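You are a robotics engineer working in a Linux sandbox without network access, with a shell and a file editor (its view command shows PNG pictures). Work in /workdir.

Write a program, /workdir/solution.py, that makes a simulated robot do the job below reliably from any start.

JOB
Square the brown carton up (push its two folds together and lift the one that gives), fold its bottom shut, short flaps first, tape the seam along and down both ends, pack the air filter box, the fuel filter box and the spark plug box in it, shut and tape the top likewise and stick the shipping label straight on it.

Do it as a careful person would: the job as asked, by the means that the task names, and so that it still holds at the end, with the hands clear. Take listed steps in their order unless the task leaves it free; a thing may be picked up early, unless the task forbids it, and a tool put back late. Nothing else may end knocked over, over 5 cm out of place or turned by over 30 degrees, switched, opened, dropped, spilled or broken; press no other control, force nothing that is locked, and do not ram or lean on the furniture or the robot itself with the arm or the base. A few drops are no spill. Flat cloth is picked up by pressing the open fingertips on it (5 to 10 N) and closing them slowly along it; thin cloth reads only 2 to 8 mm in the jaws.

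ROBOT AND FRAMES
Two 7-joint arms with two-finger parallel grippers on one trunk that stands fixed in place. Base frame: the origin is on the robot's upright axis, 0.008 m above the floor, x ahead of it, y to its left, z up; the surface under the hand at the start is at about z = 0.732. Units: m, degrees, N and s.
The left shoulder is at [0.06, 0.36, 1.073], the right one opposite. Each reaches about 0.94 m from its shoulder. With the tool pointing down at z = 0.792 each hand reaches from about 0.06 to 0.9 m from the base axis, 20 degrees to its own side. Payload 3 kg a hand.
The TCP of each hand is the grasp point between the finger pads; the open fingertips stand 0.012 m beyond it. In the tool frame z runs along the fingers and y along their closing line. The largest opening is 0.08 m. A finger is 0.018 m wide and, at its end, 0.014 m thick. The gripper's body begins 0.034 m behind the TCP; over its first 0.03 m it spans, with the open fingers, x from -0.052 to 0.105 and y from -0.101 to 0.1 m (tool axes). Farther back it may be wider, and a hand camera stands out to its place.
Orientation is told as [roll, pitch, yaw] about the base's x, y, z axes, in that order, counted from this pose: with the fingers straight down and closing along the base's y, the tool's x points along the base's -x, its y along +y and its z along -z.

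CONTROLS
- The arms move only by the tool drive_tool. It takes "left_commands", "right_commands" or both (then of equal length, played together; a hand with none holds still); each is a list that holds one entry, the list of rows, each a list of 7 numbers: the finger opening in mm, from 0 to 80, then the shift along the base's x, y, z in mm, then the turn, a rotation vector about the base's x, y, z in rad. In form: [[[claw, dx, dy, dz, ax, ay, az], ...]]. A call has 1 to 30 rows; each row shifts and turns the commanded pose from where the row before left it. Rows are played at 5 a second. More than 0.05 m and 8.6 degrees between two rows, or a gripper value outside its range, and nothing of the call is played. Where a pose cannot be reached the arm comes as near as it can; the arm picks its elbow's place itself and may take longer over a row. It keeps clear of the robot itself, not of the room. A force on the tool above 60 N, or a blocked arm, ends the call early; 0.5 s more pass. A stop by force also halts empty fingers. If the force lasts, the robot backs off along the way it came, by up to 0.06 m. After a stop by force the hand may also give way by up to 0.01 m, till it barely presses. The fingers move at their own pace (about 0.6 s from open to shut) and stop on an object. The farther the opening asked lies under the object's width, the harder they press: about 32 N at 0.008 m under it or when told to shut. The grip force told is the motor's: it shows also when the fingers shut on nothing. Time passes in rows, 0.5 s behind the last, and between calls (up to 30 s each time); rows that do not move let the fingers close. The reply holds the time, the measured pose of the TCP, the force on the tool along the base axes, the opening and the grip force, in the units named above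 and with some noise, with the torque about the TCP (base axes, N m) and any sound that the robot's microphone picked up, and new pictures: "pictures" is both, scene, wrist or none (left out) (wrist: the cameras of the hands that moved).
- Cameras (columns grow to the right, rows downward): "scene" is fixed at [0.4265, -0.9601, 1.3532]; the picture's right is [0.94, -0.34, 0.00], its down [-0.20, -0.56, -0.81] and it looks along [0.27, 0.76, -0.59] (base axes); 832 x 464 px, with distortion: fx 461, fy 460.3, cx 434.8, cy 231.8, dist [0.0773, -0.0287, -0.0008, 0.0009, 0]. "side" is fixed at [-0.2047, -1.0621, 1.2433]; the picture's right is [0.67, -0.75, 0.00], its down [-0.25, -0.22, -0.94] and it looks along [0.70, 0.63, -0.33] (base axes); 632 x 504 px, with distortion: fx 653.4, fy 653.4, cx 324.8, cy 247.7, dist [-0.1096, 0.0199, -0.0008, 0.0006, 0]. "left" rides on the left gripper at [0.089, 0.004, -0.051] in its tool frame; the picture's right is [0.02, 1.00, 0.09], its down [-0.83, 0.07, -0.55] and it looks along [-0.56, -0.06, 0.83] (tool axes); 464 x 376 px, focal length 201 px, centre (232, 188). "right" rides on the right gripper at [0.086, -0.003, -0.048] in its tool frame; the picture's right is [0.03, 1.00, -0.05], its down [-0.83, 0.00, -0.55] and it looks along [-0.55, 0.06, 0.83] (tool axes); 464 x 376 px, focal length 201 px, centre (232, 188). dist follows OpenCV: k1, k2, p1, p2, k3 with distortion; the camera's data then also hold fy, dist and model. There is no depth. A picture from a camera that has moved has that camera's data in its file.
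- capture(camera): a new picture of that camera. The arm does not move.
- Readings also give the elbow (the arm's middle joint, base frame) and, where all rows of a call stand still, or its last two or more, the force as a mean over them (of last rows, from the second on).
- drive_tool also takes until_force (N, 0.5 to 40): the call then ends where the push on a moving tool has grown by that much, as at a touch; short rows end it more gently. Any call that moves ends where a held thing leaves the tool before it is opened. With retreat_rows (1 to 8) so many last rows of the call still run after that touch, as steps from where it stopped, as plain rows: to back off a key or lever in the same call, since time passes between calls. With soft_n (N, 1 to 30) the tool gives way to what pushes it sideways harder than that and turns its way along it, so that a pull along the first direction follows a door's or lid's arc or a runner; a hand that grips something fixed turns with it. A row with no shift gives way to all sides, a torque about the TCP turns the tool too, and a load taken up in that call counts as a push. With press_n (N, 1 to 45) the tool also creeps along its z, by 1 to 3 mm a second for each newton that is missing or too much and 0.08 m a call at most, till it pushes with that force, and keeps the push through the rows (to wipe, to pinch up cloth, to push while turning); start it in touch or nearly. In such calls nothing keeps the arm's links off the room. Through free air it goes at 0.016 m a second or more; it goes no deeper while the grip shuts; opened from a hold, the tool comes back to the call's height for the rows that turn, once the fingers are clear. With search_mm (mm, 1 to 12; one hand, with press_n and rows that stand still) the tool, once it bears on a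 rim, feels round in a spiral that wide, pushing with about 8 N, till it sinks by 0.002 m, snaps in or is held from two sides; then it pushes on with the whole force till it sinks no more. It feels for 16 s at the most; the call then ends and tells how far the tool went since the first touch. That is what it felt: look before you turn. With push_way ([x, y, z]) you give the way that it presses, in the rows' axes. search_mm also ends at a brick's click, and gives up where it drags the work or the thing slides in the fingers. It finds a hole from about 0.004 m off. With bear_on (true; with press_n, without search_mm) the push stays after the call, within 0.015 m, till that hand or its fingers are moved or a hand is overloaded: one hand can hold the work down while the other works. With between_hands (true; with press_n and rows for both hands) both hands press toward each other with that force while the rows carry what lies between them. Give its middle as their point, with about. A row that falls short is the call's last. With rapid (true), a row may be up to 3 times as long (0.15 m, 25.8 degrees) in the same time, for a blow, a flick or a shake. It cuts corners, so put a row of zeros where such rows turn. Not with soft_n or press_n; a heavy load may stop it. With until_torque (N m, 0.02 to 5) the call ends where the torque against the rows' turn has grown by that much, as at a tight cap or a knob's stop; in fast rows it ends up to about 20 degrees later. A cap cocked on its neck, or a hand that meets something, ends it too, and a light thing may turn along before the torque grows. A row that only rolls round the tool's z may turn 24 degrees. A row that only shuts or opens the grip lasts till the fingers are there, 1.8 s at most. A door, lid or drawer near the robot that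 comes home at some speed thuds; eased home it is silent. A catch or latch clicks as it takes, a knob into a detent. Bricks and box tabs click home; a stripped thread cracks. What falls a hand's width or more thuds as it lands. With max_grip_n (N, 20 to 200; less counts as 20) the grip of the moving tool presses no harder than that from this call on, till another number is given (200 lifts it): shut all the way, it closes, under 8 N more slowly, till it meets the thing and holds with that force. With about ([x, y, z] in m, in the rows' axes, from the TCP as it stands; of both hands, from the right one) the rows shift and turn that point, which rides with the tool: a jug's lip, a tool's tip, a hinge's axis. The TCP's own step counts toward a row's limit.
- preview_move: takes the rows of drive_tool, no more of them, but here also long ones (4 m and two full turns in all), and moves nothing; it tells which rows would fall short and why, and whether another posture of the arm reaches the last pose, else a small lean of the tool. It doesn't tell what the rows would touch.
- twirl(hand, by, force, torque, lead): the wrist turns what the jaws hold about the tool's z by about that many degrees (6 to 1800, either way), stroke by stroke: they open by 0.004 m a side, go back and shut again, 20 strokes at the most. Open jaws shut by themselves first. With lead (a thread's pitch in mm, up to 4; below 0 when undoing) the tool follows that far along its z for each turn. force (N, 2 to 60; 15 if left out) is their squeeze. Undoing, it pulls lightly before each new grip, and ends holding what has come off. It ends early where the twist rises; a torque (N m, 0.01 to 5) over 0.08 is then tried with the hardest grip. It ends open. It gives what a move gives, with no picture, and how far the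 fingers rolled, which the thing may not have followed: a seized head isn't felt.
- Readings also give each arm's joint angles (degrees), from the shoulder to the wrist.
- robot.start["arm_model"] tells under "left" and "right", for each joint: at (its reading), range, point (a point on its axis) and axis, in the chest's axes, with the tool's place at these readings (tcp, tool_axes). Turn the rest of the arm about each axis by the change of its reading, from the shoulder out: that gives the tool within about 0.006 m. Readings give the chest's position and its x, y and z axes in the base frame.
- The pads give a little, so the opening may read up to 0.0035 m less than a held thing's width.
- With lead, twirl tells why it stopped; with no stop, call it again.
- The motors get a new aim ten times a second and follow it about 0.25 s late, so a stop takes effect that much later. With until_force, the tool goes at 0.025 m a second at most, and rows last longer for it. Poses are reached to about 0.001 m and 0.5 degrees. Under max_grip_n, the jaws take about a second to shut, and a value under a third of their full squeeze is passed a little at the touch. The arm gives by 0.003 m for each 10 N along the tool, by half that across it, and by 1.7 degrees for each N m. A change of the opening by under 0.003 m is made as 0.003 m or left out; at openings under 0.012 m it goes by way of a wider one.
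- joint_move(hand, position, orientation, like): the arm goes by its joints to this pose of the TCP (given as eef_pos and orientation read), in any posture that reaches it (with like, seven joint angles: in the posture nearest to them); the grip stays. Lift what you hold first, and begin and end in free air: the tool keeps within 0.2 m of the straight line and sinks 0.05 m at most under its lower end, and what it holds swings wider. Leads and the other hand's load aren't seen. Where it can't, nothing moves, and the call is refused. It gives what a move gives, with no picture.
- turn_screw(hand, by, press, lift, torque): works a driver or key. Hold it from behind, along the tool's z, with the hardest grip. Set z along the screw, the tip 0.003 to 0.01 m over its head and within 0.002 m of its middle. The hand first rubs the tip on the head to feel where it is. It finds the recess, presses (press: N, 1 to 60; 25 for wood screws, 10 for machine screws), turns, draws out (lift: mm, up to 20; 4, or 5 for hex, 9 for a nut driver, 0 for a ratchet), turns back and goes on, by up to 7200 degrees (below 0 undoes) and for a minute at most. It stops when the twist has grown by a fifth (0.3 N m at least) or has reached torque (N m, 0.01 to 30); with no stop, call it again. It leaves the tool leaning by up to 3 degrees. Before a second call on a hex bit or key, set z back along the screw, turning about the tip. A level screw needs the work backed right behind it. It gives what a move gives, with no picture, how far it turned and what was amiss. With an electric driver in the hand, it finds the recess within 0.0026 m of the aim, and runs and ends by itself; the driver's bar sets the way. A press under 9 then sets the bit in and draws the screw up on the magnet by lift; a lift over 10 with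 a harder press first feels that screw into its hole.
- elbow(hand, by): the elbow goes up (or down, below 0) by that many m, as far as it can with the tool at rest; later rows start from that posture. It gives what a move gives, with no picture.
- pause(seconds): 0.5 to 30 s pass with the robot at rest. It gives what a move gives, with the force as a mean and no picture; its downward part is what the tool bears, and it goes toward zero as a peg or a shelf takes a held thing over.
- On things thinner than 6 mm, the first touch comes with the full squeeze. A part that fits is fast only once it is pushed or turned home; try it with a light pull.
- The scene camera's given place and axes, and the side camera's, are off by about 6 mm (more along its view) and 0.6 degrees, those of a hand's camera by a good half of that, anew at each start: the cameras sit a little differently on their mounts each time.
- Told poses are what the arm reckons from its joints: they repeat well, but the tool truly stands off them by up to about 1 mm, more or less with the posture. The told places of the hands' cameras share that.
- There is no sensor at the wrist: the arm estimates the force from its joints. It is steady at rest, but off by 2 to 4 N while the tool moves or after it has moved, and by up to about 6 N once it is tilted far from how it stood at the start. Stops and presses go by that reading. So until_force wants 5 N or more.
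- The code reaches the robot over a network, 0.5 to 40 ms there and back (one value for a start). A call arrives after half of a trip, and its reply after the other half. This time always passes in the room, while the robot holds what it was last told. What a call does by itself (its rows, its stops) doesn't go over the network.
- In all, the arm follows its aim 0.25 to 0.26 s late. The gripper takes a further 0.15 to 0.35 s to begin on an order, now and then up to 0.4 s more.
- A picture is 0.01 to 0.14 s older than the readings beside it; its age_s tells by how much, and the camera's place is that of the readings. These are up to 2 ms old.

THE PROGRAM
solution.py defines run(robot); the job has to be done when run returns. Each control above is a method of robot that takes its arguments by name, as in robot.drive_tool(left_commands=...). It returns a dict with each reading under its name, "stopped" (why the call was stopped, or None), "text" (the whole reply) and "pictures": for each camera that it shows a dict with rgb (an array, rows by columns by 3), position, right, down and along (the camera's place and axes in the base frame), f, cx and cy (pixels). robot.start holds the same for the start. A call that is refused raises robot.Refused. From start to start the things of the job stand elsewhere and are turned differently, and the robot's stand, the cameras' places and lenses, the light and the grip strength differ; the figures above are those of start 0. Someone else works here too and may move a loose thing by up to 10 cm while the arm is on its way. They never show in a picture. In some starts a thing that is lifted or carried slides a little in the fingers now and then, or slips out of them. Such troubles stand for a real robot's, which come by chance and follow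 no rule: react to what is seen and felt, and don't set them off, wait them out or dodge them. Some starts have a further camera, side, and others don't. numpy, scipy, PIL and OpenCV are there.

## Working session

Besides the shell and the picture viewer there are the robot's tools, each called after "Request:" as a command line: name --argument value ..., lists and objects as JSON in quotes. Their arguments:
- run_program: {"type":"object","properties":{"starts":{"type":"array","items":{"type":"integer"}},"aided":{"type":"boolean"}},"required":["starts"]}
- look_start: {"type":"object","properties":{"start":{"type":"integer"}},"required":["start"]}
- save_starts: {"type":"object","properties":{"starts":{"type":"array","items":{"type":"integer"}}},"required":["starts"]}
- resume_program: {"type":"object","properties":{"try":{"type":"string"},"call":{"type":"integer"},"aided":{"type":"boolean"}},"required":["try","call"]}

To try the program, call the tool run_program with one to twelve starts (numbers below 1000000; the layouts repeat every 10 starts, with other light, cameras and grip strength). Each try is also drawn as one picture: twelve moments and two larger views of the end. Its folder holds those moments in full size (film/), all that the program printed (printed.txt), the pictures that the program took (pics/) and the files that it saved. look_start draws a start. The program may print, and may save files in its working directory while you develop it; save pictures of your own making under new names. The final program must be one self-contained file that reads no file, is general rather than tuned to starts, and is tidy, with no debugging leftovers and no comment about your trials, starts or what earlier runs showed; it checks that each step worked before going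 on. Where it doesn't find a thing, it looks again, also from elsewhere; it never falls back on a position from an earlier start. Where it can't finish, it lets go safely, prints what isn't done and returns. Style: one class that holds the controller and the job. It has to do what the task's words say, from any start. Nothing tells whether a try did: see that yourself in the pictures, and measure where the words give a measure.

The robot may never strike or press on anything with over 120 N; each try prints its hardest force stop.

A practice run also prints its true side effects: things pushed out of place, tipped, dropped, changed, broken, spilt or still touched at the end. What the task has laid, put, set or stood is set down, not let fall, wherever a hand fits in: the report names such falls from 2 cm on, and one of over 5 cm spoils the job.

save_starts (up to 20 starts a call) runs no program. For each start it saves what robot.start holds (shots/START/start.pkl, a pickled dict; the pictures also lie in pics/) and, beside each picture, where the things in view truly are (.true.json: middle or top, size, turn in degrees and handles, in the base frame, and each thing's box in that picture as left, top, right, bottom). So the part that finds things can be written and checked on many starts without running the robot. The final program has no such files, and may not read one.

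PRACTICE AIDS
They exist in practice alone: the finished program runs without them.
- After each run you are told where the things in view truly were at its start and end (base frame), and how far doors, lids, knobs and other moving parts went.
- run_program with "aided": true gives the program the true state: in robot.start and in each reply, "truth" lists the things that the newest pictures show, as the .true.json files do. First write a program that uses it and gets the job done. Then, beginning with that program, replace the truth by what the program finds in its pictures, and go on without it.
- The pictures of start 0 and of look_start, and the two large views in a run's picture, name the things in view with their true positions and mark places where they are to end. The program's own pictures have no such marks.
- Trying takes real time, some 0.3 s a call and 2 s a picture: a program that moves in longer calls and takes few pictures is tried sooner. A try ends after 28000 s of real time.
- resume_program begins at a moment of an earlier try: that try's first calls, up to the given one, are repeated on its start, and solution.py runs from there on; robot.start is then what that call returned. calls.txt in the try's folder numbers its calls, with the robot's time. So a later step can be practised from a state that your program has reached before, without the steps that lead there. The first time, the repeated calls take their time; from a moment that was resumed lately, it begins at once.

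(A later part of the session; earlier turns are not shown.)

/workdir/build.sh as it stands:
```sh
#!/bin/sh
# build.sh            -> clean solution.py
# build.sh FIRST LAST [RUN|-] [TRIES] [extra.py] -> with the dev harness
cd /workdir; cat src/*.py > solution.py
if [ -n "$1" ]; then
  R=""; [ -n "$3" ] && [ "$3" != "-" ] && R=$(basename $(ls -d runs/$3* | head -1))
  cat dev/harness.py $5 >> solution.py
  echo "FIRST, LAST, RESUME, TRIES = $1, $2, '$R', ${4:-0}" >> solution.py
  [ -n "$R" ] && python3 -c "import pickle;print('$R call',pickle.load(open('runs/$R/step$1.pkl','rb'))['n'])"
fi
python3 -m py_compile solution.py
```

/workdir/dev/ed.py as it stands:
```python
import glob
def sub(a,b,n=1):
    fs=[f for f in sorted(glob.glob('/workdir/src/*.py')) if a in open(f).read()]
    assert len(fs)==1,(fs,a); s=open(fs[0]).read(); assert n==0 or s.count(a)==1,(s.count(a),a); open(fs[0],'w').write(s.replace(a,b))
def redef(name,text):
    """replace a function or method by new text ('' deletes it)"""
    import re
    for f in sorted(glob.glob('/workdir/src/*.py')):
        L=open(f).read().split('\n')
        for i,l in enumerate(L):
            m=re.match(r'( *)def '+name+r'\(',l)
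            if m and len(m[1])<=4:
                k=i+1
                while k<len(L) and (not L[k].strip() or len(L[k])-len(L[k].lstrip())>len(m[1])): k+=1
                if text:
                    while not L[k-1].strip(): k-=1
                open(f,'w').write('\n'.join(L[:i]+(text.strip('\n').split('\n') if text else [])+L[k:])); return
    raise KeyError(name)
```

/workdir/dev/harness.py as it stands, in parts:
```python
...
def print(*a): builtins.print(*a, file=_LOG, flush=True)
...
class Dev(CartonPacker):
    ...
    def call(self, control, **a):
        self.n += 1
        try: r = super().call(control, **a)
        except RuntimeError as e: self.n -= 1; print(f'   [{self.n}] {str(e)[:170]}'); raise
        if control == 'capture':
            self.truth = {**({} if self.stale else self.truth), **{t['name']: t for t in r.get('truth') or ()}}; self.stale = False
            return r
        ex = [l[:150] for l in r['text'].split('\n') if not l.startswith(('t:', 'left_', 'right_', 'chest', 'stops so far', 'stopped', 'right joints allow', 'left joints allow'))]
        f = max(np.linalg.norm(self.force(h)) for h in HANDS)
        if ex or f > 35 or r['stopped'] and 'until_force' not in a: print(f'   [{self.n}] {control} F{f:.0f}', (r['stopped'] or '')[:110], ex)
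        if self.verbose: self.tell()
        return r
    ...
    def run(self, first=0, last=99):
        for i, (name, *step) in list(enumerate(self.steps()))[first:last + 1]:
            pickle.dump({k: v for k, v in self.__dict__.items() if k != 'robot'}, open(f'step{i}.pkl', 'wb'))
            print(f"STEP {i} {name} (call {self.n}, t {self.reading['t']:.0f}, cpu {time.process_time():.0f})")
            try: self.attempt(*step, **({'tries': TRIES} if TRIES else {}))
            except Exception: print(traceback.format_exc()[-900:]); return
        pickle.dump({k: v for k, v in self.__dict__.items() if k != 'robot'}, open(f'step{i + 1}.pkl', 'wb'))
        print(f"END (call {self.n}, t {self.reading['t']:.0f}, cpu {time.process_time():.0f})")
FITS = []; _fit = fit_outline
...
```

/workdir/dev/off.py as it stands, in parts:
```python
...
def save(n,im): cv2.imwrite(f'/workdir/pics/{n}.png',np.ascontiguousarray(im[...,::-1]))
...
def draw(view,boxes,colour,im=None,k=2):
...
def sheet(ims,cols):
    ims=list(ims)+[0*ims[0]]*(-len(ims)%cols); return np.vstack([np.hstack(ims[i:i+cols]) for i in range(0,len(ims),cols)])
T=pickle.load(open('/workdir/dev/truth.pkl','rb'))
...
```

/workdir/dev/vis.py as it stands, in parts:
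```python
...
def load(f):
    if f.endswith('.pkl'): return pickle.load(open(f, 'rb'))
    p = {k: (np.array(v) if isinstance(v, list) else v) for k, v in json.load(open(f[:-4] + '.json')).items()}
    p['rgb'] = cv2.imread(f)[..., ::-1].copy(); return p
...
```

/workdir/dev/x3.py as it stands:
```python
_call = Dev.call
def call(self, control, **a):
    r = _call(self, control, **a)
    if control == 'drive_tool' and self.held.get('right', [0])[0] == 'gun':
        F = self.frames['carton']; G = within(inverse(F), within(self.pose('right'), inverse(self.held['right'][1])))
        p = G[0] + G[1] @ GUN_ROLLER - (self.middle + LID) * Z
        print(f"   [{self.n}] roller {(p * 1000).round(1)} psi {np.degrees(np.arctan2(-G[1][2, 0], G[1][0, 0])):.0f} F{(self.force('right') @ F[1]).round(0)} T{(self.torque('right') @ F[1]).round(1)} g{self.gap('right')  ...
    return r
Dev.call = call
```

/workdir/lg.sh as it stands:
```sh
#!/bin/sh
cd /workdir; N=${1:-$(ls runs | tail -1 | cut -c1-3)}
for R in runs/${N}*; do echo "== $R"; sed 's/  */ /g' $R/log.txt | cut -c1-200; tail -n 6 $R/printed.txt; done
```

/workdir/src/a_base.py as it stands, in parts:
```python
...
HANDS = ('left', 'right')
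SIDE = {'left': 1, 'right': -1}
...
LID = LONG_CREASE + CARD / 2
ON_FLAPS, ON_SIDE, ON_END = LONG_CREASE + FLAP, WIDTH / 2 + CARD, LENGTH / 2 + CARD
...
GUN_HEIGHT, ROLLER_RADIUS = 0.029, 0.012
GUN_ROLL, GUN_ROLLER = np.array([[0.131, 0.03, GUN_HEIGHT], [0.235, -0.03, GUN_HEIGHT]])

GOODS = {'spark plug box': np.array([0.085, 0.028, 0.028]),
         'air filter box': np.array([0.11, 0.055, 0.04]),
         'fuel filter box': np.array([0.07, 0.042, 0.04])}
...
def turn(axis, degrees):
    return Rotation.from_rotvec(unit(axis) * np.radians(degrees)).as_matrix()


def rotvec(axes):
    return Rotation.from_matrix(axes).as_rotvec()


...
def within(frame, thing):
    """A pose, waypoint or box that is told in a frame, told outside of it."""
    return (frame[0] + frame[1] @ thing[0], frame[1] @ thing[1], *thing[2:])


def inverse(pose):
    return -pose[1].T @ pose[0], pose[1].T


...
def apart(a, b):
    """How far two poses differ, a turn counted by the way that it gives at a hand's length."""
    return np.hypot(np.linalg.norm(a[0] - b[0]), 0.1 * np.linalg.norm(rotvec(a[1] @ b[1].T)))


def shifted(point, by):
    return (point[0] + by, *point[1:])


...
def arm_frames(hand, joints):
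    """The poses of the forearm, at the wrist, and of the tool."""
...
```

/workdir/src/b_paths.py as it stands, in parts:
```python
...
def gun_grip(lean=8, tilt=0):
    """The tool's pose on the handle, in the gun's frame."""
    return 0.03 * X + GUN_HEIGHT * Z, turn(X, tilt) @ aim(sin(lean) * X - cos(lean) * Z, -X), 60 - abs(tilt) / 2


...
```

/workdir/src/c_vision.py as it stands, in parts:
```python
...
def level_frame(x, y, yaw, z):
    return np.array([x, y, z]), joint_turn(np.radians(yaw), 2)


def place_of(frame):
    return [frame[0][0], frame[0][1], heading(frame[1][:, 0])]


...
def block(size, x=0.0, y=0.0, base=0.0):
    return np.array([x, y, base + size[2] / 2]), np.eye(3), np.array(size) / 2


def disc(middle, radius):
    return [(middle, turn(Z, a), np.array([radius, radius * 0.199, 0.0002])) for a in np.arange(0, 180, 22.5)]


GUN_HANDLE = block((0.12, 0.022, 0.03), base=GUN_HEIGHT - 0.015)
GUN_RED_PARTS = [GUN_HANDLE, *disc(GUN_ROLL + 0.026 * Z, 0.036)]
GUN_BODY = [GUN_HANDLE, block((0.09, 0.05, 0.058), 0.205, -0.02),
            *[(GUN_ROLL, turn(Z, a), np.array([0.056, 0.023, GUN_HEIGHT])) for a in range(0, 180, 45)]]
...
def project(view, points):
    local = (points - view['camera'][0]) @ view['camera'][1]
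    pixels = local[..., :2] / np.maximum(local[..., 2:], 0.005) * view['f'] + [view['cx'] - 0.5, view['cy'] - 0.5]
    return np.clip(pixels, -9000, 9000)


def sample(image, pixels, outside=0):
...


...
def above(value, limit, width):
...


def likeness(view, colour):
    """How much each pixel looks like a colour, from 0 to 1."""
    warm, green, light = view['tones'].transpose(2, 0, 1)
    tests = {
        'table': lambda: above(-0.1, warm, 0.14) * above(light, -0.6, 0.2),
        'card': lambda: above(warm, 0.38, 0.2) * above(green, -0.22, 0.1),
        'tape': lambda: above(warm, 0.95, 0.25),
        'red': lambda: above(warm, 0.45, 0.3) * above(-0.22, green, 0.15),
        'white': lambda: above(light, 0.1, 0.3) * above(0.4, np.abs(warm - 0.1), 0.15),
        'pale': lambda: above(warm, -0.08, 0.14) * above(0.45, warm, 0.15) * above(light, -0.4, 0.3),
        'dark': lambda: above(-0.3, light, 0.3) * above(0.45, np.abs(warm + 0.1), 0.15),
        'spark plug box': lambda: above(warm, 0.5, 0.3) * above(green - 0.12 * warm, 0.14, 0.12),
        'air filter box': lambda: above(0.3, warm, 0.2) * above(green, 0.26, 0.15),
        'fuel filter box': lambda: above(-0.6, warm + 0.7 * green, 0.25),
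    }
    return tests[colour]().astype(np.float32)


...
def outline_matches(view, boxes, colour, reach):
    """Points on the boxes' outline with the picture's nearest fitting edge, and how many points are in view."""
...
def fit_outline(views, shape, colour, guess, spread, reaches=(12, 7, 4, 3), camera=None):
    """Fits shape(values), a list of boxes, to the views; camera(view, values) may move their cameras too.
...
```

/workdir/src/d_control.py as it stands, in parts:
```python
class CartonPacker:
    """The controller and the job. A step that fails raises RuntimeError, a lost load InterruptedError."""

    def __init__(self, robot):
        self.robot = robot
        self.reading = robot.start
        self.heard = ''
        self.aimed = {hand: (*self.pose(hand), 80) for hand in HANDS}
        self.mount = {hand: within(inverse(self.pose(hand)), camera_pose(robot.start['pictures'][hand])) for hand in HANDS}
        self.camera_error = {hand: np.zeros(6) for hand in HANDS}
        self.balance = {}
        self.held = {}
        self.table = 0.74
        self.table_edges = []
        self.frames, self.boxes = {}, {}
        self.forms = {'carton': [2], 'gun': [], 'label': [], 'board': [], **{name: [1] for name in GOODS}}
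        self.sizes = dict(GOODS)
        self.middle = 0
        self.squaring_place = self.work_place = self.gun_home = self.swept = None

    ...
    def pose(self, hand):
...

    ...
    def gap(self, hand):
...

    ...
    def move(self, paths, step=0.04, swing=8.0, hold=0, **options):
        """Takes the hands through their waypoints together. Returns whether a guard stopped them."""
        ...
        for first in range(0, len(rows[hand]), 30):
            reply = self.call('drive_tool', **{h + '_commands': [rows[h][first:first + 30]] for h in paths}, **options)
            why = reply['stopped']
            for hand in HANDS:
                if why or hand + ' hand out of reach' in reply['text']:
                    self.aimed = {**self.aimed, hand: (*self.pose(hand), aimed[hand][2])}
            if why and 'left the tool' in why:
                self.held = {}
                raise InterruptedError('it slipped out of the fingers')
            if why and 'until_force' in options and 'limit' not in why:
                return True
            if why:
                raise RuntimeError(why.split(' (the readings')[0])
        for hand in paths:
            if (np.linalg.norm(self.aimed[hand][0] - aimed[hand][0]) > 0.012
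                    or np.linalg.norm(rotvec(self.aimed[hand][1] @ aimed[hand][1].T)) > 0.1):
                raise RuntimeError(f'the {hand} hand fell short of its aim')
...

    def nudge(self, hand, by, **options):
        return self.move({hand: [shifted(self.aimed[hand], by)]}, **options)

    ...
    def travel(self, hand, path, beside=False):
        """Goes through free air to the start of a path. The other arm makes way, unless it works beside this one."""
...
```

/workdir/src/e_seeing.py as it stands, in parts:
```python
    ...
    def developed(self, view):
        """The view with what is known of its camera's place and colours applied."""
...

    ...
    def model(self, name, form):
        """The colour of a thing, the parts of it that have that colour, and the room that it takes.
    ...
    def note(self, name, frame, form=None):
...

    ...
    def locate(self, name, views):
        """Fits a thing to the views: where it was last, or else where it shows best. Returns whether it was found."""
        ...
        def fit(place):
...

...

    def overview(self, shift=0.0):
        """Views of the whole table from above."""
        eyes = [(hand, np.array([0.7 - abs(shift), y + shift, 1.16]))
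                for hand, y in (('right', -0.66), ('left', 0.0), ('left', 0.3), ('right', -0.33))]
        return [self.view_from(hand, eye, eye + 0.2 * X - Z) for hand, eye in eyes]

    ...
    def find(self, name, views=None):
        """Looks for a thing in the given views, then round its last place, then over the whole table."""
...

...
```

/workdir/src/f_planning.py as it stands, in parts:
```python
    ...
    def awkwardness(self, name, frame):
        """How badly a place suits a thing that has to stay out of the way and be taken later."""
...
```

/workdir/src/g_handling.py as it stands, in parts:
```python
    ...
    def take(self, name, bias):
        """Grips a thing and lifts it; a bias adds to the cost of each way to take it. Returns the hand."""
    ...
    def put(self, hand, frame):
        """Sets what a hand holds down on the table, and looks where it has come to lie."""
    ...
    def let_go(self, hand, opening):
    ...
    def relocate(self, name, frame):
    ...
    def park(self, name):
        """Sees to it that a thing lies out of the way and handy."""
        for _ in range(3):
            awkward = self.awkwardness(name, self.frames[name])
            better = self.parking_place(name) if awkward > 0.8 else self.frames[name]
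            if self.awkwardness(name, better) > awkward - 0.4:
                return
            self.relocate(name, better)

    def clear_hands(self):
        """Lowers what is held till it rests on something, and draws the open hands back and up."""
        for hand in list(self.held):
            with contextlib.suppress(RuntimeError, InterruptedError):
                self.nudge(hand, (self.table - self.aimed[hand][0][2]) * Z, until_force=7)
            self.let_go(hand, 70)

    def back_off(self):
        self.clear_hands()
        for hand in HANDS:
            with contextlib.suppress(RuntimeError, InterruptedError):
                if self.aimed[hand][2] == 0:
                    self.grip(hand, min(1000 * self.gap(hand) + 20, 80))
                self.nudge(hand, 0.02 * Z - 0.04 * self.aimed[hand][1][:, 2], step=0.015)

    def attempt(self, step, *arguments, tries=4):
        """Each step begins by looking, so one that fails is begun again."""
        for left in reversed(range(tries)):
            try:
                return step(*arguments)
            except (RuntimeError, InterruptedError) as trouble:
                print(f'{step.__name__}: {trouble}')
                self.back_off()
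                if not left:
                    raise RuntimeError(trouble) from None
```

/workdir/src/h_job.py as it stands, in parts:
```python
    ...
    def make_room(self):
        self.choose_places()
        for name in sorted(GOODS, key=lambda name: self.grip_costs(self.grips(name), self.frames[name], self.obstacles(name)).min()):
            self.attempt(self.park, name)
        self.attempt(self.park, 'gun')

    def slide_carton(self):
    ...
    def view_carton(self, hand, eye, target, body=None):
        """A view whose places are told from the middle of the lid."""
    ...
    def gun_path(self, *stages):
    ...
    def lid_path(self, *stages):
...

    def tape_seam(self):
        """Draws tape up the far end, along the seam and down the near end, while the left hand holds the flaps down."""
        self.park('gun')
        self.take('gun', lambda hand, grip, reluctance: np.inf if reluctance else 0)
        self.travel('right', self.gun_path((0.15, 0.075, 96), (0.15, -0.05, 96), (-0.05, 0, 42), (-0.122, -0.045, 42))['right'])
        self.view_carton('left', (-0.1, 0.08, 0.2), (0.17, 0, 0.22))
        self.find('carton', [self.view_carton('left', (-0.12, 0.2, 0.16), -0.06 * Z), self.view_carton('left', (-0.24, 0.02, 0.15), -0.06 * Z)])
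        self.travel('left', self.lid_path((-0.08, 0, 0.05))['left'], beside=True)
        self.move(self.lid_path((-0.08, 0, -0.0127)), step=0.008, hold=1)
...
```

```bash
cd /workdir && ls runs/055_start16 runs/055_start16/film | tr '\n' ' '; cat >> dev/off.py <<'EOF'
def state(run,step):
    j=CartonPacker.__new__(CartonPacker); j.dir=glob.glob(f'/workdir/runs/{run}*')[0]; j.__dict__.update(pickle.load(open(f'{j.dir}/step{step}.pkl','rb'))); return j
def vw(j,n): return j.developed(pickle.load(open(f'{j.dir}/v{n}.pkl','rb')))
EOF
cat > /tmp/g.py <<'EOF'
exec(open('/workdir/dev/off.py').read())
j=state('055',9); v=vw(j,219); j.locate('gun',[v]); G=j.frames['gun']
a=draw(v,[within(G,b) for b in GUN_RED_PARTS],'red')
w=vw(j,230 if glob.glob(j.dir+'/v230.pkl') else sorted(int(f.split('/v')[-1][:-4]) for f in glob.glob(j.dir+'/v*.pkl'))[1])
tool=[x[0] for x in arm_frames('right',w['other'][None])[1]]; H=within(tool,inverse(gun_grip()))
b=draw(w,[within(H,b) for b in GUN_RED_PARTS[:2]],None)
save('o',sheet([a,b],2))
EOF
python3 /tmp/g.py
```

```text
runs/055_start16: calls.txt film film.png log.txt pics printed.txt solution.py step9.pkl v219.pkl v229.pkl v233.pkl v235.pkl  runs/055_start16/film: 00_406s.png 01_428s.png 02_428s.png 03_455s.png 04_455s.png 05_479s.png 06_479s.png 07_505s.png 08_505s.png 09_535s.png 10_535s.png 11_560s.png 
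```

View /workdir/pics/o.png

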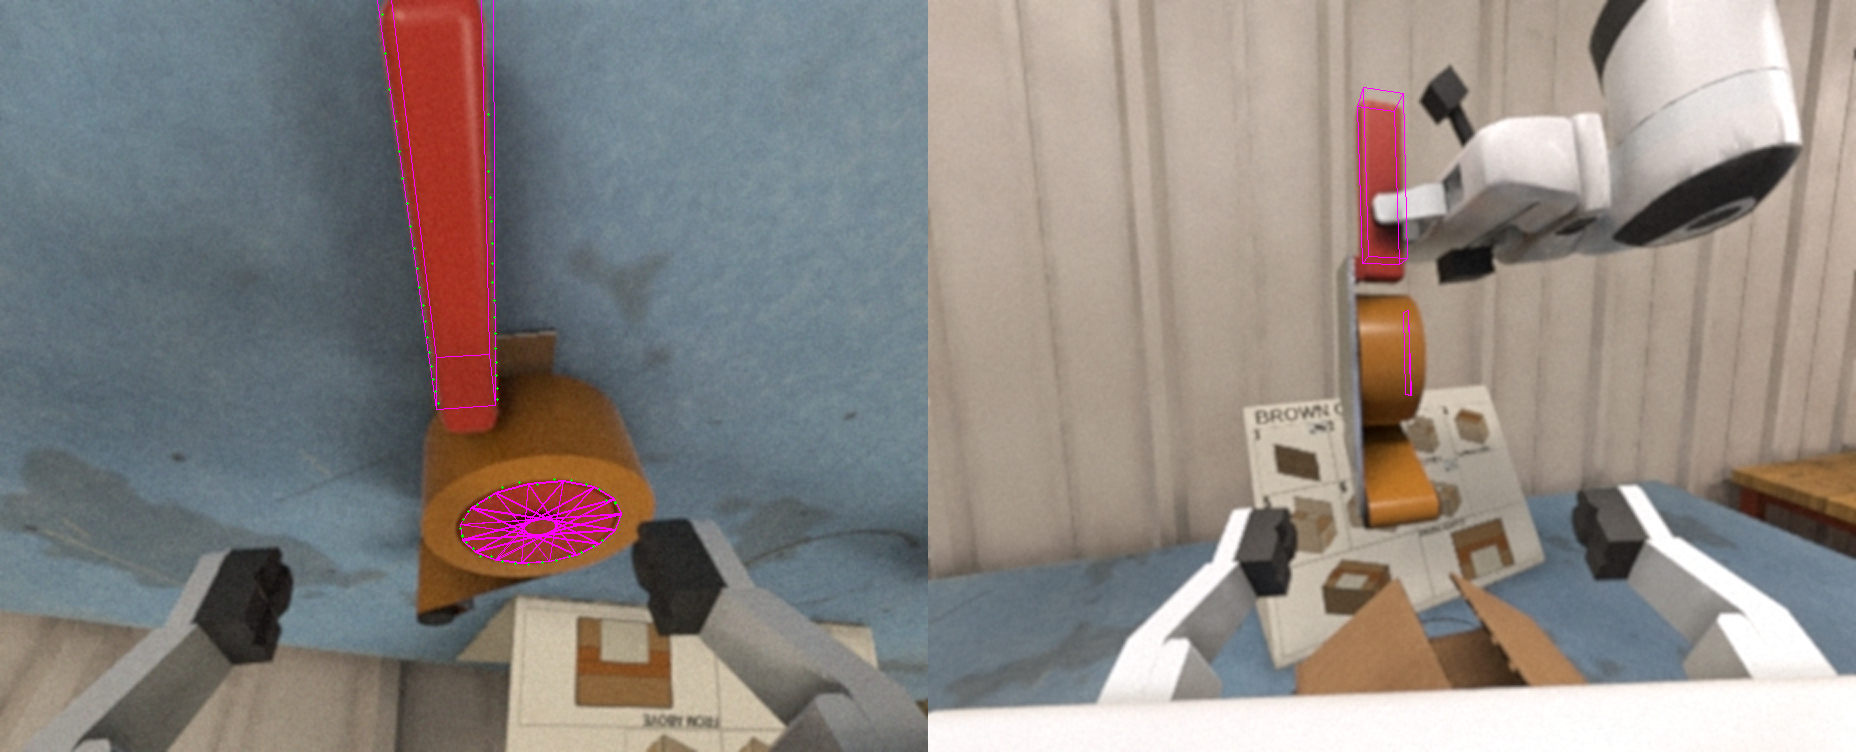

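```bash
cd /workdir && cat > /tmp/g.py <<'EOF'
exec(open('/workdir/dev/off.py').read())
j=state('055',9); v=vw(j,219); w=vw(j,229)
k=state('055',9); k.dir=glob.glob('/workdir/runs/047*')[0]
ns=sorted(int(f.split('/v')[-1][:-4]) for f in glob.glob(k.dir+'/v*.pkl')); V=[v,vw(k,ns[0]),vw(k,ns[3])]
def drum(middle,r,h,n=8): return [(middle,turn(Z,a),np.array([r,r*np.tan(np.pi/2/n),h])) for a in np.arange(0,180,180/n)]
def parts(p):
    L,hw,hh,hx,R,half,zc,ra,rn=p
    return [(np.array([hx,0,GUN_HEIGHT]),np.eye(3),np.array([L,hw,hh])/2),*drum(np.array([ra,rn,zc]),R,half),(np.array([0.18,-0.0325,zc]),turn(Z,-9.5),np.array([0.06,0.0005,half])),(np.array([0.24,-0.03,zc]),np.eye(3),np.array([0.007,0.006,half]))]
G=level_frame(0.669,-0.677,24,j.table)
tool=[x[0] for x in arm_frames('right',w['other'][None])[1]]; H=within(tool,inverse(gun_grip()))
H=within(H,(np.array([0.006,0,0]),np.eye(3)))
w2=dict(w,camera=within(G,within(inverse(H),w['camera']))); V.append(w2)
g=[0.12,0.022,0.03,0,0.054,0.024,0.029,0.131,0.03]
p,share,sd=fit_outline(V,lambda p:[within(G,b) for b in parts(p)],'tape',g,[0.005]*9)
print(p*1000,share,sd*1000)
save('o',sheet([draw(x,[within(G,b) for b in parts(p)[:1]+parts(p)[-2:]],None,draw(x,[],None,k=1.5),k=1.5) if 0 else (lambda im,x:[cv2.circle(im,((q+0.5)*1.5-0.5).round().astype(int).tolist(),1,(0,255,0),-1) for q in outline_matches(x,[within(G,b) for b in parts(p)],'tape',3)[2]] and im)(draw(x,[within(G,b) for b in parts(p)[:1]+parts(p)[-2:]],None,k=1.5),x) for x in (V[0],V[3])],2))
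EOF
python3 /tmp/g.py
```

```text
[124.41   20.809  29.434   6.117  53.653  24.217  27.319 130.906  27.27 ] 0.539568345323741 [1.727 0.539 2.417 0.875 0.435 0.848 0.795 0.553 0.485]
```

View /workdir/pics/o.png

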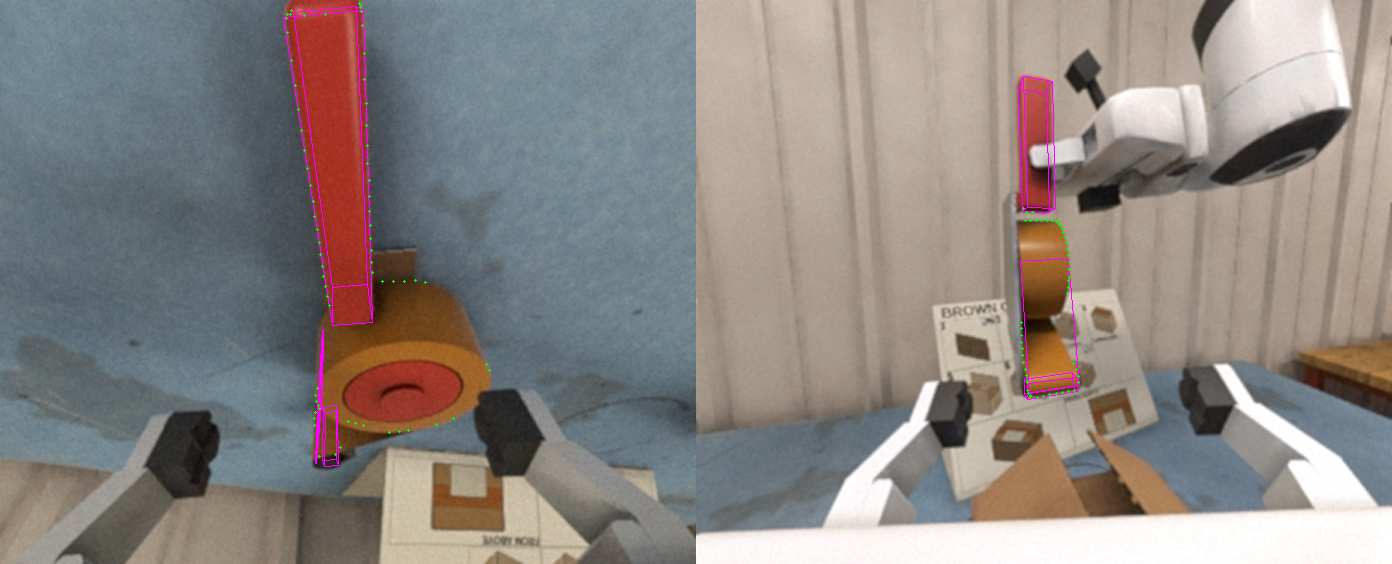

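```bash
cd /workdir && cat > /tmp/g2.py <<'EOF'
exec(open('/tmp/g.py').read().split("g=[0.12")[0])
def red(p):
    L,hw,hh,hx,R,zc,ra,rn=p
    return [(np.array([hx,0,GUN_HEIGHT]),np.eye(3),np.array([L,hw,hh])/2),*drum(np.array([ra,rn,zc]),R,0.0002)]
p,share,sd=fit_outline(V[:3],lambda p:[within(G,b) for b in red(p)],'red',[0.124,0.021,0.029,0.004,0.036,0.053,0.131,0.03],[0.005]*8)
print(p*1000,share,sd*1000)
TP=[*drum(GUN_ROLL,0.054,0.024),*drum(GUN_ROLLER,0.012,0.024,4),(np.array([0.2017,0.0094,GUN_HEIGHT]),turn(Z,-63.4),np.array([0.05,0.0003,0.024]))]
H0=within(tool,inverse(gun_grip())); c=gun_grip()[0]
def sh(v):
    R=turn(Y,v[2]); return [within(H0,within((c-R@c+[v[0],0,v[1]],R),b)) for b in TP]
for g in ([0,0,0],[0.02,0,0],[-0.01,0,5],[0,0,-8]):
    p,share,sd=fit_outline([w],sh,'tape',g,[0.015,0.002,8],(24,14,7,4,3)); print(p*[1000,1000,1],share,sd*[1000,1000,1])
print([w['tones'][y,x] for x,y in ((230,170),(235,240),(226,80),(300,200),(220,330))])
save('o',draw(w,sh(p),'tape',k=3)[300:900,500:900])
EOF
python3 /tmp/g2.py
```

```text
[126.379  21.255  27.708   5.399  37.769  52.215 130.461  27.76 ] 0.9781021897810219 [1.415 0.491 2.165 0.708 0.371 0.607 0.552 0.54 ]
[ 5.294 -0.201  0.783] 0.6126126126126126 [0.633 1.403 0.57 ]
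[ 5.343 -0.204  0.778] 0.6126126126126126 [0.632 1.405 0.569]
[ 5.243 -0.135  0.834] 0.6036036036036037 [0.637 1.4   0.575]
[ 5.304 -0.306  0.734] 0.6126126126126126 [0.632 1.406 0.569]
[array([ 1.078,  0.174, -0.229], dtype=float32), array([ 1.454,  0.322, -0.306], dtype=float32), array([ 0.975, -0.357, -0.335], dtype=float32), array([0.127, 0.034, 0.157], dtype=float32), array([ 0.616,  0.068, -0.07 ], dtype=float32)]
```

```bash
cd /workdir && cat > /tmp/e.py <<'EOF'
exec(open('/workdir/dev/ed.py').read())
redef('disc','''
def drum(middle, radius, half, count=8):
    size = np.array([radius, radius * np.tan(np.pi / 2 / count), half])
    return [(middle, turn(Z, 180 * i / count), size) for i in range(count)]
''')
sub('''GUN_HANDLE = block((0.12, 0.022, 0.03), base=GUN_HEIGHT - 0.015)
GUN_RED_PARTS = [GUN_HANDLE, *disc(GUN_ROLL + 0.026 * Z, 0.036)]
''','''GUN_HANDLE = block((0.126, 0.0215, 0.028), 0.005, base=GUN_HEIGHT - 0.014)
GUN_RED_PARTS = [GUN_HANDLE, *drum(GUN_ROLL + 0.0232 * Z, 0.0377, 0.0002)]
GUN_TAPE = [*drum(GUN_ROLL, 0.054, 0.024), *drum(GUN_ROLLER, ROLLER_RADIUS, 0.024, 4),
            (np.array([0.2017, 0.009, GUN_HEIGHT]), turn(Z, -63), np.array([0.05, 0.0003, 0.024]))]
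''')
sub("[[0.131, 0.03, GUN_HEIGHT]","[[0.1305, 0.0285, GUN_HEIGHT]")
sub("above(warm, 0.95, 0.25)","above(warm, 0.83, 0.2)")
sub('''    def overview(self''','''    def check_grip(self, hand, views):
        """Sees how a thing truly lies between the fingers, where it can slide and swing."""
        name, grip = self.held[hand]
        colour, parts = ('tape', GUN_TAPE) if name == 'gun' else self.model(name, self.forms[name])[:2]

        def slipped(values):
            return grip[0] + [values[0], 0, values[1]], turn(Y, values[2]) @ grip[1], grip[2]

        def shape(values):
            return [within(within(self.pose(hand), inverse(slipped(values))), part) for part in parts]

        spread = [0.015, 0.002 if name == 'gun' else 0.008, 10]
        values, share, _ = max((fit_outline(views, shape, colour, [0, 0, swing], spread, (24, 14, 7, 4, 3)) for swing in (0, -15, 15)),
                               key=lambda fit: fit[1])
        if share < 0.3:
            raise RuntimeError(f'the {name} does not show in the hand')
        self.held[hand] = name, slipped(values)

    def overview(self''')
redef('clear_hands','')
redef('back_off','''
    def back_off(self):
        """Draws the hands back and up. What they hold is put back, or else lowered till it rests on something."""
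        for hand in HANDS:
            with contextlib.suppress(RuntimeError):
                if self.aimed[hand][2] == 0 and hand not in self.held:
                    self.grip(hand, min(1000 * self.gap(hand) + 20, 80))
                self.nudge(hand, 0.02 * Z - 0.04 * self.aimed[hand][1][:, 2], step=0.015)
        for hand, (name, _) in list(self.held.items()):
            with contextlib.suppress(RuntimeError):
                self.put(hand, self.frames[name])
        for hand in list(self.held):
            with contextlib.suppress(RuntimeError):
                self.nudge(hand, (self.table - self.aimed[hand][0][2]) * Z, until_force=7)
            self.let_go(hand, 70)
''')
sub("raise InterruptedError('it slipped","raise RuntimeError('it slipped")
sub("except (RuntimeError, InterruptedError) as","except RuntimeError as")
sub("raises RuntimeError, a lost load InterruptedError.","raises RuntimeError.")
sub('''                self.held = {}
                raise''','''                self.lose_load()
                raise''')
sub('''    def nudge(self''','''    def lose_load(self):
        """What was held is taken to lie under the hand until it is found again."""
        for hand, (name, grip) in self.held.items():
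            self.note(name, level_frame(*place_of(within(self.pose(hand), inverse(grip))), self.table))
        self.held = {}

    def nudge(self''')
sub('''        for _ in range(3):
            awkward =''','''        self.find(name)
        for _ in range(3):
            awkward =''')
sub('''            self.attempt(self.park, name)
        self.attempt(self.park, 'gun')
''','''            if self.awkwardness(name, self.frames[name]) > 0.8:
                self.attempt(self.park, name)
''')
sub("for name in sorted(GOODS, key","for name in sorted(('gun', *GOODS), key")
redef('tape_seam','''
    def fetch_gun(self):
        self.park('gun')
        self.gun_rest = self.frames['gun']
        self.take('gun', lambda hand, grip, reluctance: np.inf if reluctance else 0)
        self.travel('right', self.gun_path((0.15, 0.075, 96), (0.15, -0.05, 96), (-0.05, 0, 42), (-0.122, -0.045, 42))['right'])
        self.find('carton', [self.view_carton('left', eye, -0.06 * Z) for eye in ((-0.12, 0.2, 0.16), (-0.24, 0.02, 0.15))])
        self.check_grip('right', [self.view_carton('left', (-0.1, 0.01, 0.2), (0.15, 0, 0.11), Z)])

    def lay_tape(self):
        """Draws tape up the far end, along the seam and down the near end, while the left hand holds the flaps down."""
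        self.travel('left', self.lid_path((-0.08, 0, 0.05))['left'], beside=True)
        self.move(self.lid_path((-0.08, 0, -0.0127)), step=0.008, hold=1)
        self.move(self.gun_path((0.155, 0.04, 96), (0.15, -0.05, 96)))
        self.heard = ''
        self.move(self.gun_path((0.119, -0.05, 96)), step=0.004, hold=2)
        self.move(self.gun_path((0.119, -0.004, 96), (0.122, 0.005, 96), (0.119, 0.012, 96), (0.11, 0.013, 96),
                                (0.105, 0.008, 96), (0.02, 0.008, 96)), step=0.005)
        if 'rip' not in self.heard:
            raise RuntimeError('the tape has not taken hold')
        self.move(self.lid_path((-0.08, 0, 0.04), (-0.08, 0.2, 0.05)), step=0.015)
        self.move(self.gun_path(*np.linspace((0.02, 0.008, 96), (-0.05, 0.005, 42), 25)))
        self.travel('left', self.lid_path((0.04, 0.17, 0.055, 26))['left'], beside=True)
        self.move(self.lid_path((0.04, 0.05, 0.025, 26)))
        self.move(self.lid_path((0.04, 0.05, -0.009, 26)), step=0.005, hold=1)
        self.move(self.gun_path((-0.112, 0.005, 42), (-0.122, 0.008, 42), (-0.131, 0.004, 42), (-0.131, -0.006, 42),
                                (-0.122, -0.012, 42), (-0.122, -0.045, 42)), step=0.004)
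        for slope in range(48, 73, 6):
            if 'snap' not in self.heard:
                self.move(self.gun_path((-0.124, -0.045, slope)), swing=2, hold=2)
        self.move(self.gun_path((-0.16, -0.045, 60)), step=0.005)
        self.move(self.lid_path((0.04, 0.05, 0.04, 26), (0, 0.25, 0.06, 26)), step=0.02)
        self.note('carton', self.frames['carton'], [self.forms['carton'][0], 90, 90, 90, 90])

    def lay_gun_down(self, frame):
        if self.held:
            return self.put('right', frame)
        self.find('gun')
        if apart(self.frames['gun'], frame) > 0.015:
            self.relocate('gun', frame)

    def tape_shows(self):
        """Whether the flaps lie shut and the seam and both ends look warmer than the card beside them."""
        views = [self.view_carton(hand, (-0.2 * SIDE[hand], 0, 0.11), -0.08 * SIDE[hand] * X) for hand in HANDS]
        self.find('carton', views)
        return True

    def tape_seam(self):
        self.attempt(self.fetch_gun)
        self.lay_tape()
        self.attempt(self.lay_gun_down, self.gun_rest)
        if not self.tape_shows():
            raise RuntimeError('the tape does not lie as it should')
''')
sub("self.gun_home = self.swept","self.gun_home = self.gun_rest = self.swept")
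EOF
python3 /tmp/e.py; cat >> dev/harness.py <<'EOF'
_cg = Dev.check_grip
def check_grip(self, hand, views):
    FITS.clear(); a = self.held[hand][1]
    try: _cg(self, hand, views)
    finally: b = self.held[hand][1]; print(f"  [{self.n}] grip v{[v['n'] for v in views]} {FITS}", ((b[0] - a[0]) * 1000).round(1), np.degrees(rotvec(b[1] @ a[1].T))[1].round(1))
Dev.check_grip = check_grip
EOF
sed -i "s/print(traceback.format_exc()\[-900:\])/print(*traceback.format_exc().splitlines()[-1 if 'RuntimeError' in traceback.format_exc()[-300:] else -9:], sep='\\\\n')/; s/'stopped', 'right joints/'stopped', 'heard: rip', 'right joints/" dev/harness.py; ./build.sh 9 9 054 1 dev/x3.py
```

```text
054_start16 call 217
```

Request:
resume_program --try "054_start16" --call 217 --aided true

```text
start 16: the program ran to its end; ended at 570 s after 51 calls; force stops 0; side effects: none; picture: runs/056_start16/film.png
truly, at the start (base frame, m): brown carton middle [0.703, -0.138, 0.747], turned -86.0 degrees; air filter box middle [0.68, 0.252, 0.765], turned 167.0 degrees; brown carton inside top [0.658, -0.141, 0.824], turned -86.0 degrees; fuel filter box middle [0.796, 0.106, 0.765], turned 158.0 degrees; spark plug box middle [0.667, 0.14, 0.759], turned 64.0 degrees; shipping label middle [0.857, 0.215, 0.821], turned -112.0 degrees; brown carton back bottom flap middle [0.625, -0.294, 0.756], turned to 0.0 degrees (shut 90.0, open 0.0); brown carton right bottom flap middle [0.632, -0.328, 0.75], turned to -0.0 degrees (shut 90.0, open 0.0); brown carton back wall middle [0.714, -0.287, 0.756], turned to 178.0 degrees (shut 90.0, open 0.0); brown carton right wall middle [0.716, -0.322, 0.75], turned to 2.0 degrees (shut 90.0, open 0.0); brown carton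 front bottom flap middle [0.614, -0.144, 0.747], turned to 0.0 degrees (shut 90.0, open 0.0); brown carton left bottom flap middle [0.616, -0.109, 0.754], turned to 0.0 degrees (shut 90.0, open 0.0); brown carton back top flap middle [0.802, -0.281, 0.756], turned to 0.0 degrees (shut 90.0, open 0.0); brown carton left wall middle [0.7, -0.103, 0.754], turned to 2.0 degrees (shut 90.0, open 0.0); brown carton right top flap middle [0.801, -0.316, 0.75], turned to -0.0 degrees (shut 90.0, open 0.0); label feeder middle [0.881, 0.205, 0.783], turned -112.0 degrees
truly, at the end (base frame, m): brown carton middle [0.625, -0.212, 0.872], turned -9.0 degrees; air filter box middle [0.68, 0.252, 0.765], turned 167.0 degrees; brown carton inside top [0.637, -0.136, 0.917], turned -9.0 degrees; fuel filter box middle [0.654, 0.364, 0.765], turned 159.0 degrees; spark plug box middle [0.759, 0.342, 0.759], turned 64.0 degrees; shipping label middle [0.857, 0.215, 0.821], turned -112.0 degrees; brown carton right bottom flap middle [0.712, -0.148, 0.917], turned to 92.7 degrees (shut 90.0, open 0.0); brown carton front bottom flap middle [0.631, -0.175, 0.922], turned to 90.5 degrees (shut 90.0, open 0.0); brown carton back bottom flap middle [0.648, -0.099, 0.922], turned to 90.4 degrees (shut 90.0, open 0.0); brown carton right wall middle [0.75, -0.155, 0.872], turned to 88.3 degrees (shut 90.0, open 0.0); brown carton left bottom flap middle [0.566, -0.126, 0.915], turned to 95.8 degrees (shut 90.0, open 0.0); brown carton back wall middle [0.654, -0.061, 0.872], turned to 91.7 degrees (shut 90.0, open 0.0); brown carton right top flap middle [0.75, -0.155, 0.787], turned to 0.0 degrees (shut 90.0, open 0.0); brown carton left wall middle [0.529, -0.119, 0.872], turned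 to 88.3 degrees (shut 90.0, open 0.0); brown carton front top flap middle [0.625, -0.212, 0.783], turned to 1.0 degrees (shut 90.0, open 0.0); brown carton back top flap middle [0.654, -0.062, 0.783], turned to 1.5 degrees (shut 90.0, open 0.0)
truly, parts that move: brown carton back bottom flap turns from 90 (shut) to 0 (open) degrees: 0 at the start, 0 to 90.4 on the way, 90.4 at the end; brown carton right bottom flap turns from 90 (shut) to 0 (open) degrees: -0 at the start, -0 to 92.7 on the way, 92.7 at the end; brown carton back wall turns from 90 (shut) to 0 (open) degrees: 178 at the start, 91.7 to 178 on the way, 91.7 at the end; brown carton right wall turns from 90 (shut) to 0 (open) degrees: 2 at the start, 2 to 88.3 on the way, 88.3 at the end; brown carton front bottom flap turns from 90 (shut) to 0 (open) degrees: 0 at the start, 0 to 90.5 on the way, 90.5 at the end; brown carton left bottom flap turns from 90 (shut) to 0 (open) degrees: 0 at the start, 0 to 95.9 on the way, 95.8 at the end; brown carton back top flap turns from 90 (shut) to 0 (open) degrees: 0 at the start, 0 to 1.8 on the way, 1.5 at the end; brown carton left wall turns from 90 (shut) to 0 (open) degrees: 2 at the start, 2 to 88.3 on the way, 88.3 at the end
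```

```bash
cd /workdir && ./lg.sh
```

```text
== runs/056_start16
STEP 9 taping the bottom (call 217, t 462, cpu 0)
 [223] gun v[221, 223] [0.92] [ 0.669 -0.677 23.406] [] true at [ 0. -0.4 28.6] yaw 0.6
 [225] gun v[225] [0.9] [ 0.669 -0.677 24.006] [] true at [-0.4 -0.2 28.6] yaw -0.0
 [229] roller [ 330.5 -423.5 -124.1] psi 0 F[ 1. -0. -5.] T[-0.3 0.2 0.2] g22.0 L[2. 3. 0.]
 [230] roller [190.9 -46.5 46.7] psi 88 F[-0. 3. -4.] T[-0.1 0.1 0.3] g22.0 L[ 0. 2. -1.]
 [231] roller [150.7 -0.5 75.4] psi 96 F[ 2. 2. -5.] T[-0.1 0.1 0.3] g22.0 L[ 0. 2. -1.]
 [235] carton v[233, 235] [0.86] [ 0.638 -0.137 -9.504] [88.5 55. 90.9 54. 90. ] true th 88.3 at [ -0.1 0.5 125.6] yaw 0.1 tilt 0.0 flaps [53, 93, 53, 96]
 [237] grip v[237] [0.88, 0.88, 0.88] [-0. 0. 0.3] 0.3
 [239] roller [149.2 1. 75.6] psi 96 F[ 1. 2. -5.] T[0.1 0.1 0.6] g22.0 L[1. 1. 2.]
 [240] roller [148.9 0.9 75.9] psi 96 F[ 1. 2. -5.] T[0. 0.1 0.6] g22.0 L[-1. 1. 22.]
 [241] roller [149. 0.6 -49.1] psi 96 F[ 2. 3. -4.] T[-0.1 -0. 0.7] g22.0 L[-0. 0. 22.]
 [242] roller [128.8 -1.5 -49.9] psi 94 F[ 9. 4. -5.] T[ 0.1 -1.2 0.6] g22.0 L[-1. 0. 23.]
 [243] roller [42.6 0.4 11.1] psi 96 F[2. 3. 3.] T[-0.1 0.2 0.5] g22.0 L[-1. -0. 22.]
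 [244] roller [18.1 -0.4 11.1] psi 96 F[3. 3. 2.] T[0.3 0.3 0.6] g22.0 L[-2. -0. 22.]
 [245] roller [17.7 -0.5 11.1] psi 97 F[2. 3. 3.] T[0.2 0.4 0.5] g22.0 L[ 1. 1. -2.]
 [246] roller [-43.9 -1. 13.5] psi 40 F[2. 3. 5.] T[ 0.1 -1.1 0.4] g21.8 L[ 0. 1. -0.]
 [248] roller [-44.1 -0.8 13.4] psi 40 F[2. 3. 5.] T[-0. -1.2 0.4] g21.8 L[2. 2. 0.]
 [249] roller [-44. -1.4 13.6] psi 40 F[3. 3. 4.] T[-0. -1.1 0.4] g21.8 L[-3. 3. 15.]
 [250] roller [-123.5 -0.2 -19.6] psi 43 F[-1. 4. -4.] T[0.1 0.4 0.4] g22.0 L[-2. 2. 15.]
 [251] roller [-123.3 -2.1 -45.7] psi 42 F[-2. 3. -3.] T[-0.2 0.7 0.4] g22.0 L[-2. 2. 16.]
 [252] roller [-123.1 -1.3 -43.7] psi 48 F[ 1. 2. -5.] T[-0.1 0.4 0.4] g22.0 L[-2. 2. 15.]
 [253] drive_tool F15 ['heard: snap']
 [253] roller [-125.9 -2.1 -45.3] psi 54 F[-2. 2. -5.] T[-0. 0.5 0.2] g22.0 L[-1. 2. 15.]
 [254] roller [-158.8 -0.9 -44.7] psi 60 F[ 1. 2. -5.] T[-0. 0.2 0.4] g22.0 L[-1. 2. 15.]
 [255] roller [-158. -0.7 -44.4] psi 60 F[ 1. 2. -5.] T[-0.1 0.1 0.4] g22.0 L[ 1. 1. -2.]
 [256] roller [-157.8 -1.1 70.4] psi 60 F[ 1. 2. -5.] T[-0. 0.2 0.4] g22.0 L[ 2. 2. -1.]
 [257] roller [ 330.1 -392. 269.9] psi -3 F[-1. 2. -6.] T[-0.5 0.1 0.1] g22.0 L[ 0. 3. -0.]
 [258] roller [ 334.2 -425.6 262.6] psi -0 F[-0. 1. -6.] T[-0.3 0.3 0.1] g22.0 L[ 0. 2. -0.]
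 [259] roller [ 335. -426.5 -103. ] psi -0 F[ 0. 1. -5.] T[-0.3 0. 0.1] g22.0 L[ 0. 2. -1.]
 [260] roller [ 334.5 -426.9 -147.8] psi -0 F[-0. -0. -3.] T[-0.4 0.1 0.2] g22.0 L[ 1. 1. -0.]
 [261] roller [ 334.1 -426.1 -149.4] psi -0 F[ 0. -1. -2.] T[ 0. -0.2 0.3] g60.0 L[ 1. 1. -0.]
 [263] gun v[263] [0.94] [ 0.672 -0.677 23.286] [] true at [-0.6 -0.1 28.6] yaw -0.3
 [268] carton v[265, 268] [0.85, 0.85] [ 0.639 -0.137 -9.226] [88.3 90. 90. 89.8 90. ] true th 88.3 at [ 0.7 -0.1 125.5] yaw -0.0 tilt 0.0 flaps [90, 93, 90, 96]
END (call 268, t 570, cpu 2)
```

```bash
cd /workdir && cat > /tmp/g.py <<'EOF'
exec(open('/workdir/dev/off.py').read())
j=state('056',10); V=[vw(j,265),vw(j,268)]
F=shifted(j.frames['carton'],(j.middle+LID)*Z)
for v,e in zip(V,(-1,1)):
    line=np.array([(e*ON_END,0,-d) for d in (0.05,0.04,0.03,0.02,0.012)]+[(e*x,0,0) for x in np.arange(0.1,-0.11,-0.02)])
    P=F[0]+(line[:,None]+np.array([-0.045,-0.035,-0.012,0.012,0.035,0.045])[:,None]*Y)@F[1].T; px=project(v,P)
    w=sample(v['tones'],px)[...,0]; w[sample(v['free'],px)<0.99]=np.nan
    print(w.T.round(2))
save('o',sheet([v['rgb'] for v in V],2))
EOF
python3 /tmp/g.py; cat dev/turn.py dev/e23.py
```

```text
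[[0.59 0.59 0.58 0.58 0.59 0.59 0.58 0.55 0.55 0.61 0.59 0.61 0.6  0.59 0.6  0.39]
 [0.59 0.59 0.61 0.58 0.55 0.61 0.57 0.56 0.56 0.6  0.6  0.6  0.59 0.6  0.6  0.4 ]
 [1.41 1.33 1.45 1.46 1.44 1.34 1.22 1.11 1.18 1.31 1.32 1.32 1.3  1.23 1.2  1.11]
 [1.4  1.4  1.44 1.39 1.44 1.32 1.26 1.18 1.26 1.27 1.3  1.29 1.28 1.23 1.2  1.13]
 [0.6  0.6  0.58 0.59 0.59 0.58 0.58 0.57 0.6  0.63 0.62 0.62 0.62 0.6  0.6  0.52]
 [0.59 0.6  0.57 0.55 0.57 0.6  0.58 0.6  0.62 0.63 0.63 0.62 0.6  0.6  0.6  0.52]]
[[0.69 0.71 0.69 0.69 0.76 0.61 0.63 0.6  0.61 0.57 0.58 0.58 0.57 0.59 0.56 0.54]
 [0.7  0.68 0.68 0.75 0.7  0.6  0.6  0.6  0.59 0.59 0.6  0.57 0.6  0.58 0.58 0.53]
 [0.92 0.92 0.99 0.98 1.01 0.77 1.04 1.16 1.16 1.19 1.17 1.13 1.12 1.1  1.07 1.05]
 [0.92 0.94 0.95 0.93 0.96 0.57 0.91 1.13 1.12 1.16 1.18 1.11 1.08 1.06 1.05 1.  ]
 [0.69 0.7  0.71 0.78 0.68 0.6  0.61 0.6  0.61 0.6  0.6  0.6  0.57 0.58 0.57 0.48]
 [0.73 0.66 0.7  0.69 0.7  0.6  0.6  0.61 0.62 0.6  0.6  0.58 0.57 0.58 0.6  0.48]]
def clamp(G, ax, side, a, gap, half, de=10, op=50):
    inw = -side * ax; de = np.radians(de); d = rot(ax, a) @ -Z
    R = frame(inw * np.cos(de) + d * np.sin(de), -d)
    return G + side * ax * (half + gap) - R @ [0.0087, 0, 0.0117], R, op
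def turn90(b, G, ax, a0, G1, zt, half, top, sgn=-1, g=-0.008, first=True):
    both = lambda L, **k: b.go(left=[clamp(c, ax, -1, a, g, half) for c, a, g in L], right=[clamp(c, ax, 1, a, g, half) for c, a, g in L], **k)
    if first:
        for h, sd in (('left', -1), ('right', 1)):
            jmq(b, h, *clamp(G + 0.15 * Z, ax, sd, a0, 0.07, half)[:2], clamp(G, ax, sd, a0, 0, half), clamp(G1, ax, sd, a0 + sgn * 45, 0, half), clamp(G1, ax, sd, a0 + sgn * 90, 0, half))
    both([(G + 0.01 * Z, a0, 0.03), (G, a0, 0.015)]); b.show('pre')
    both([(G, a0, g)], step=0.006, hold=2); brief(b, 'sq')
    t0 = G * [1, 1, 0] + Z * (zt + top); t1 = G1 * [1, 1, 0] + Z * (zt + top)
    both([(t0, a0, g)] + [(t0 + (t1 - t0) * k / 20, a0 + sgn * 4.5 * k, g) for k in range(1, 21)], step=0.012, hold=2)
    both([(G1 + 0.001 * Z, a0 + sgn * 90, g)], step=0.008, hold=2); b.show('down')
    both([(G1, a0 + sgn * 90, 0.015)], step=0.006); both([(G1 + 0.02 * Z, a0 + sgn * 90, 0.03)])
    return carton_frame(b, 'stood', name='s')
def off_flap(phi, r=0.05, lean=20):
    t = np.radians(phi); return r * np.sin(t) - 0.0017 * np.cos(t), r * np.cos(t) + 0.0017 * np.sin(t)
def run(robot):
    b = Bot(robot); restore(b, '038_start16', 128); zt = 0.746
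    C, R, th = carton_frame(b); u = R[:, 0]; w = np.cross(Z, u); P = C * [1, 1, 0] + zt * Z
    C, R, th = turn90(b, C, -w, 45, P + 0.1135 * Z, zt, 0.0785, 0.185)
    C, R, th = turn90(b, C + 0.035 * R[:, 1], -w, 65, P + 0.0872 * Z, zt, 0.0785, 0.16, first=False)
    b.go(left=(b.cmd['left'][0] + 0.15 * Z + 0.05 * w, None), right=(b.cmd['right'][0] + 0.15 * Z - 0.05 * w, None))
    mark(b, 'upright')
    u = -R[:, 0]; w = np.cross(Z, u); H = C + 0.0505 * Z
    both = lambda L, **k: b.go(left=[flap_pose(H + 0.0767 * w, w, *a) for a in L], right=[flap_pose(H - 0.0767 * w, -w, *a) for a in L], **k)
    for h, sd in (('left', 1), ('right', -1)): jmq(b, h, *flap_pose(H + 0.0767 * w * sd, w * sd, 0.03, 0.13)[:2])
    both([(-0.012, 0.09), (-0.012, 0.05)], hold=2); brief(b)
    for phi in (20, 40, 60, 80, 100):
        both([off_flap(phi - 10), off_flap(phi)], step=0.006, hold=2); brief(b, phi); carton_frame(b, name='a')
        if np.linalg.norm(b.F('left')) > 15: break
    b.wait(20)
    both([off_flap(p) for p in range(phi, 30, -10)] + [(0.03, 0.13)], step=0.01); carton_frame(b, name='b')
    mark(b, 'spread')
```

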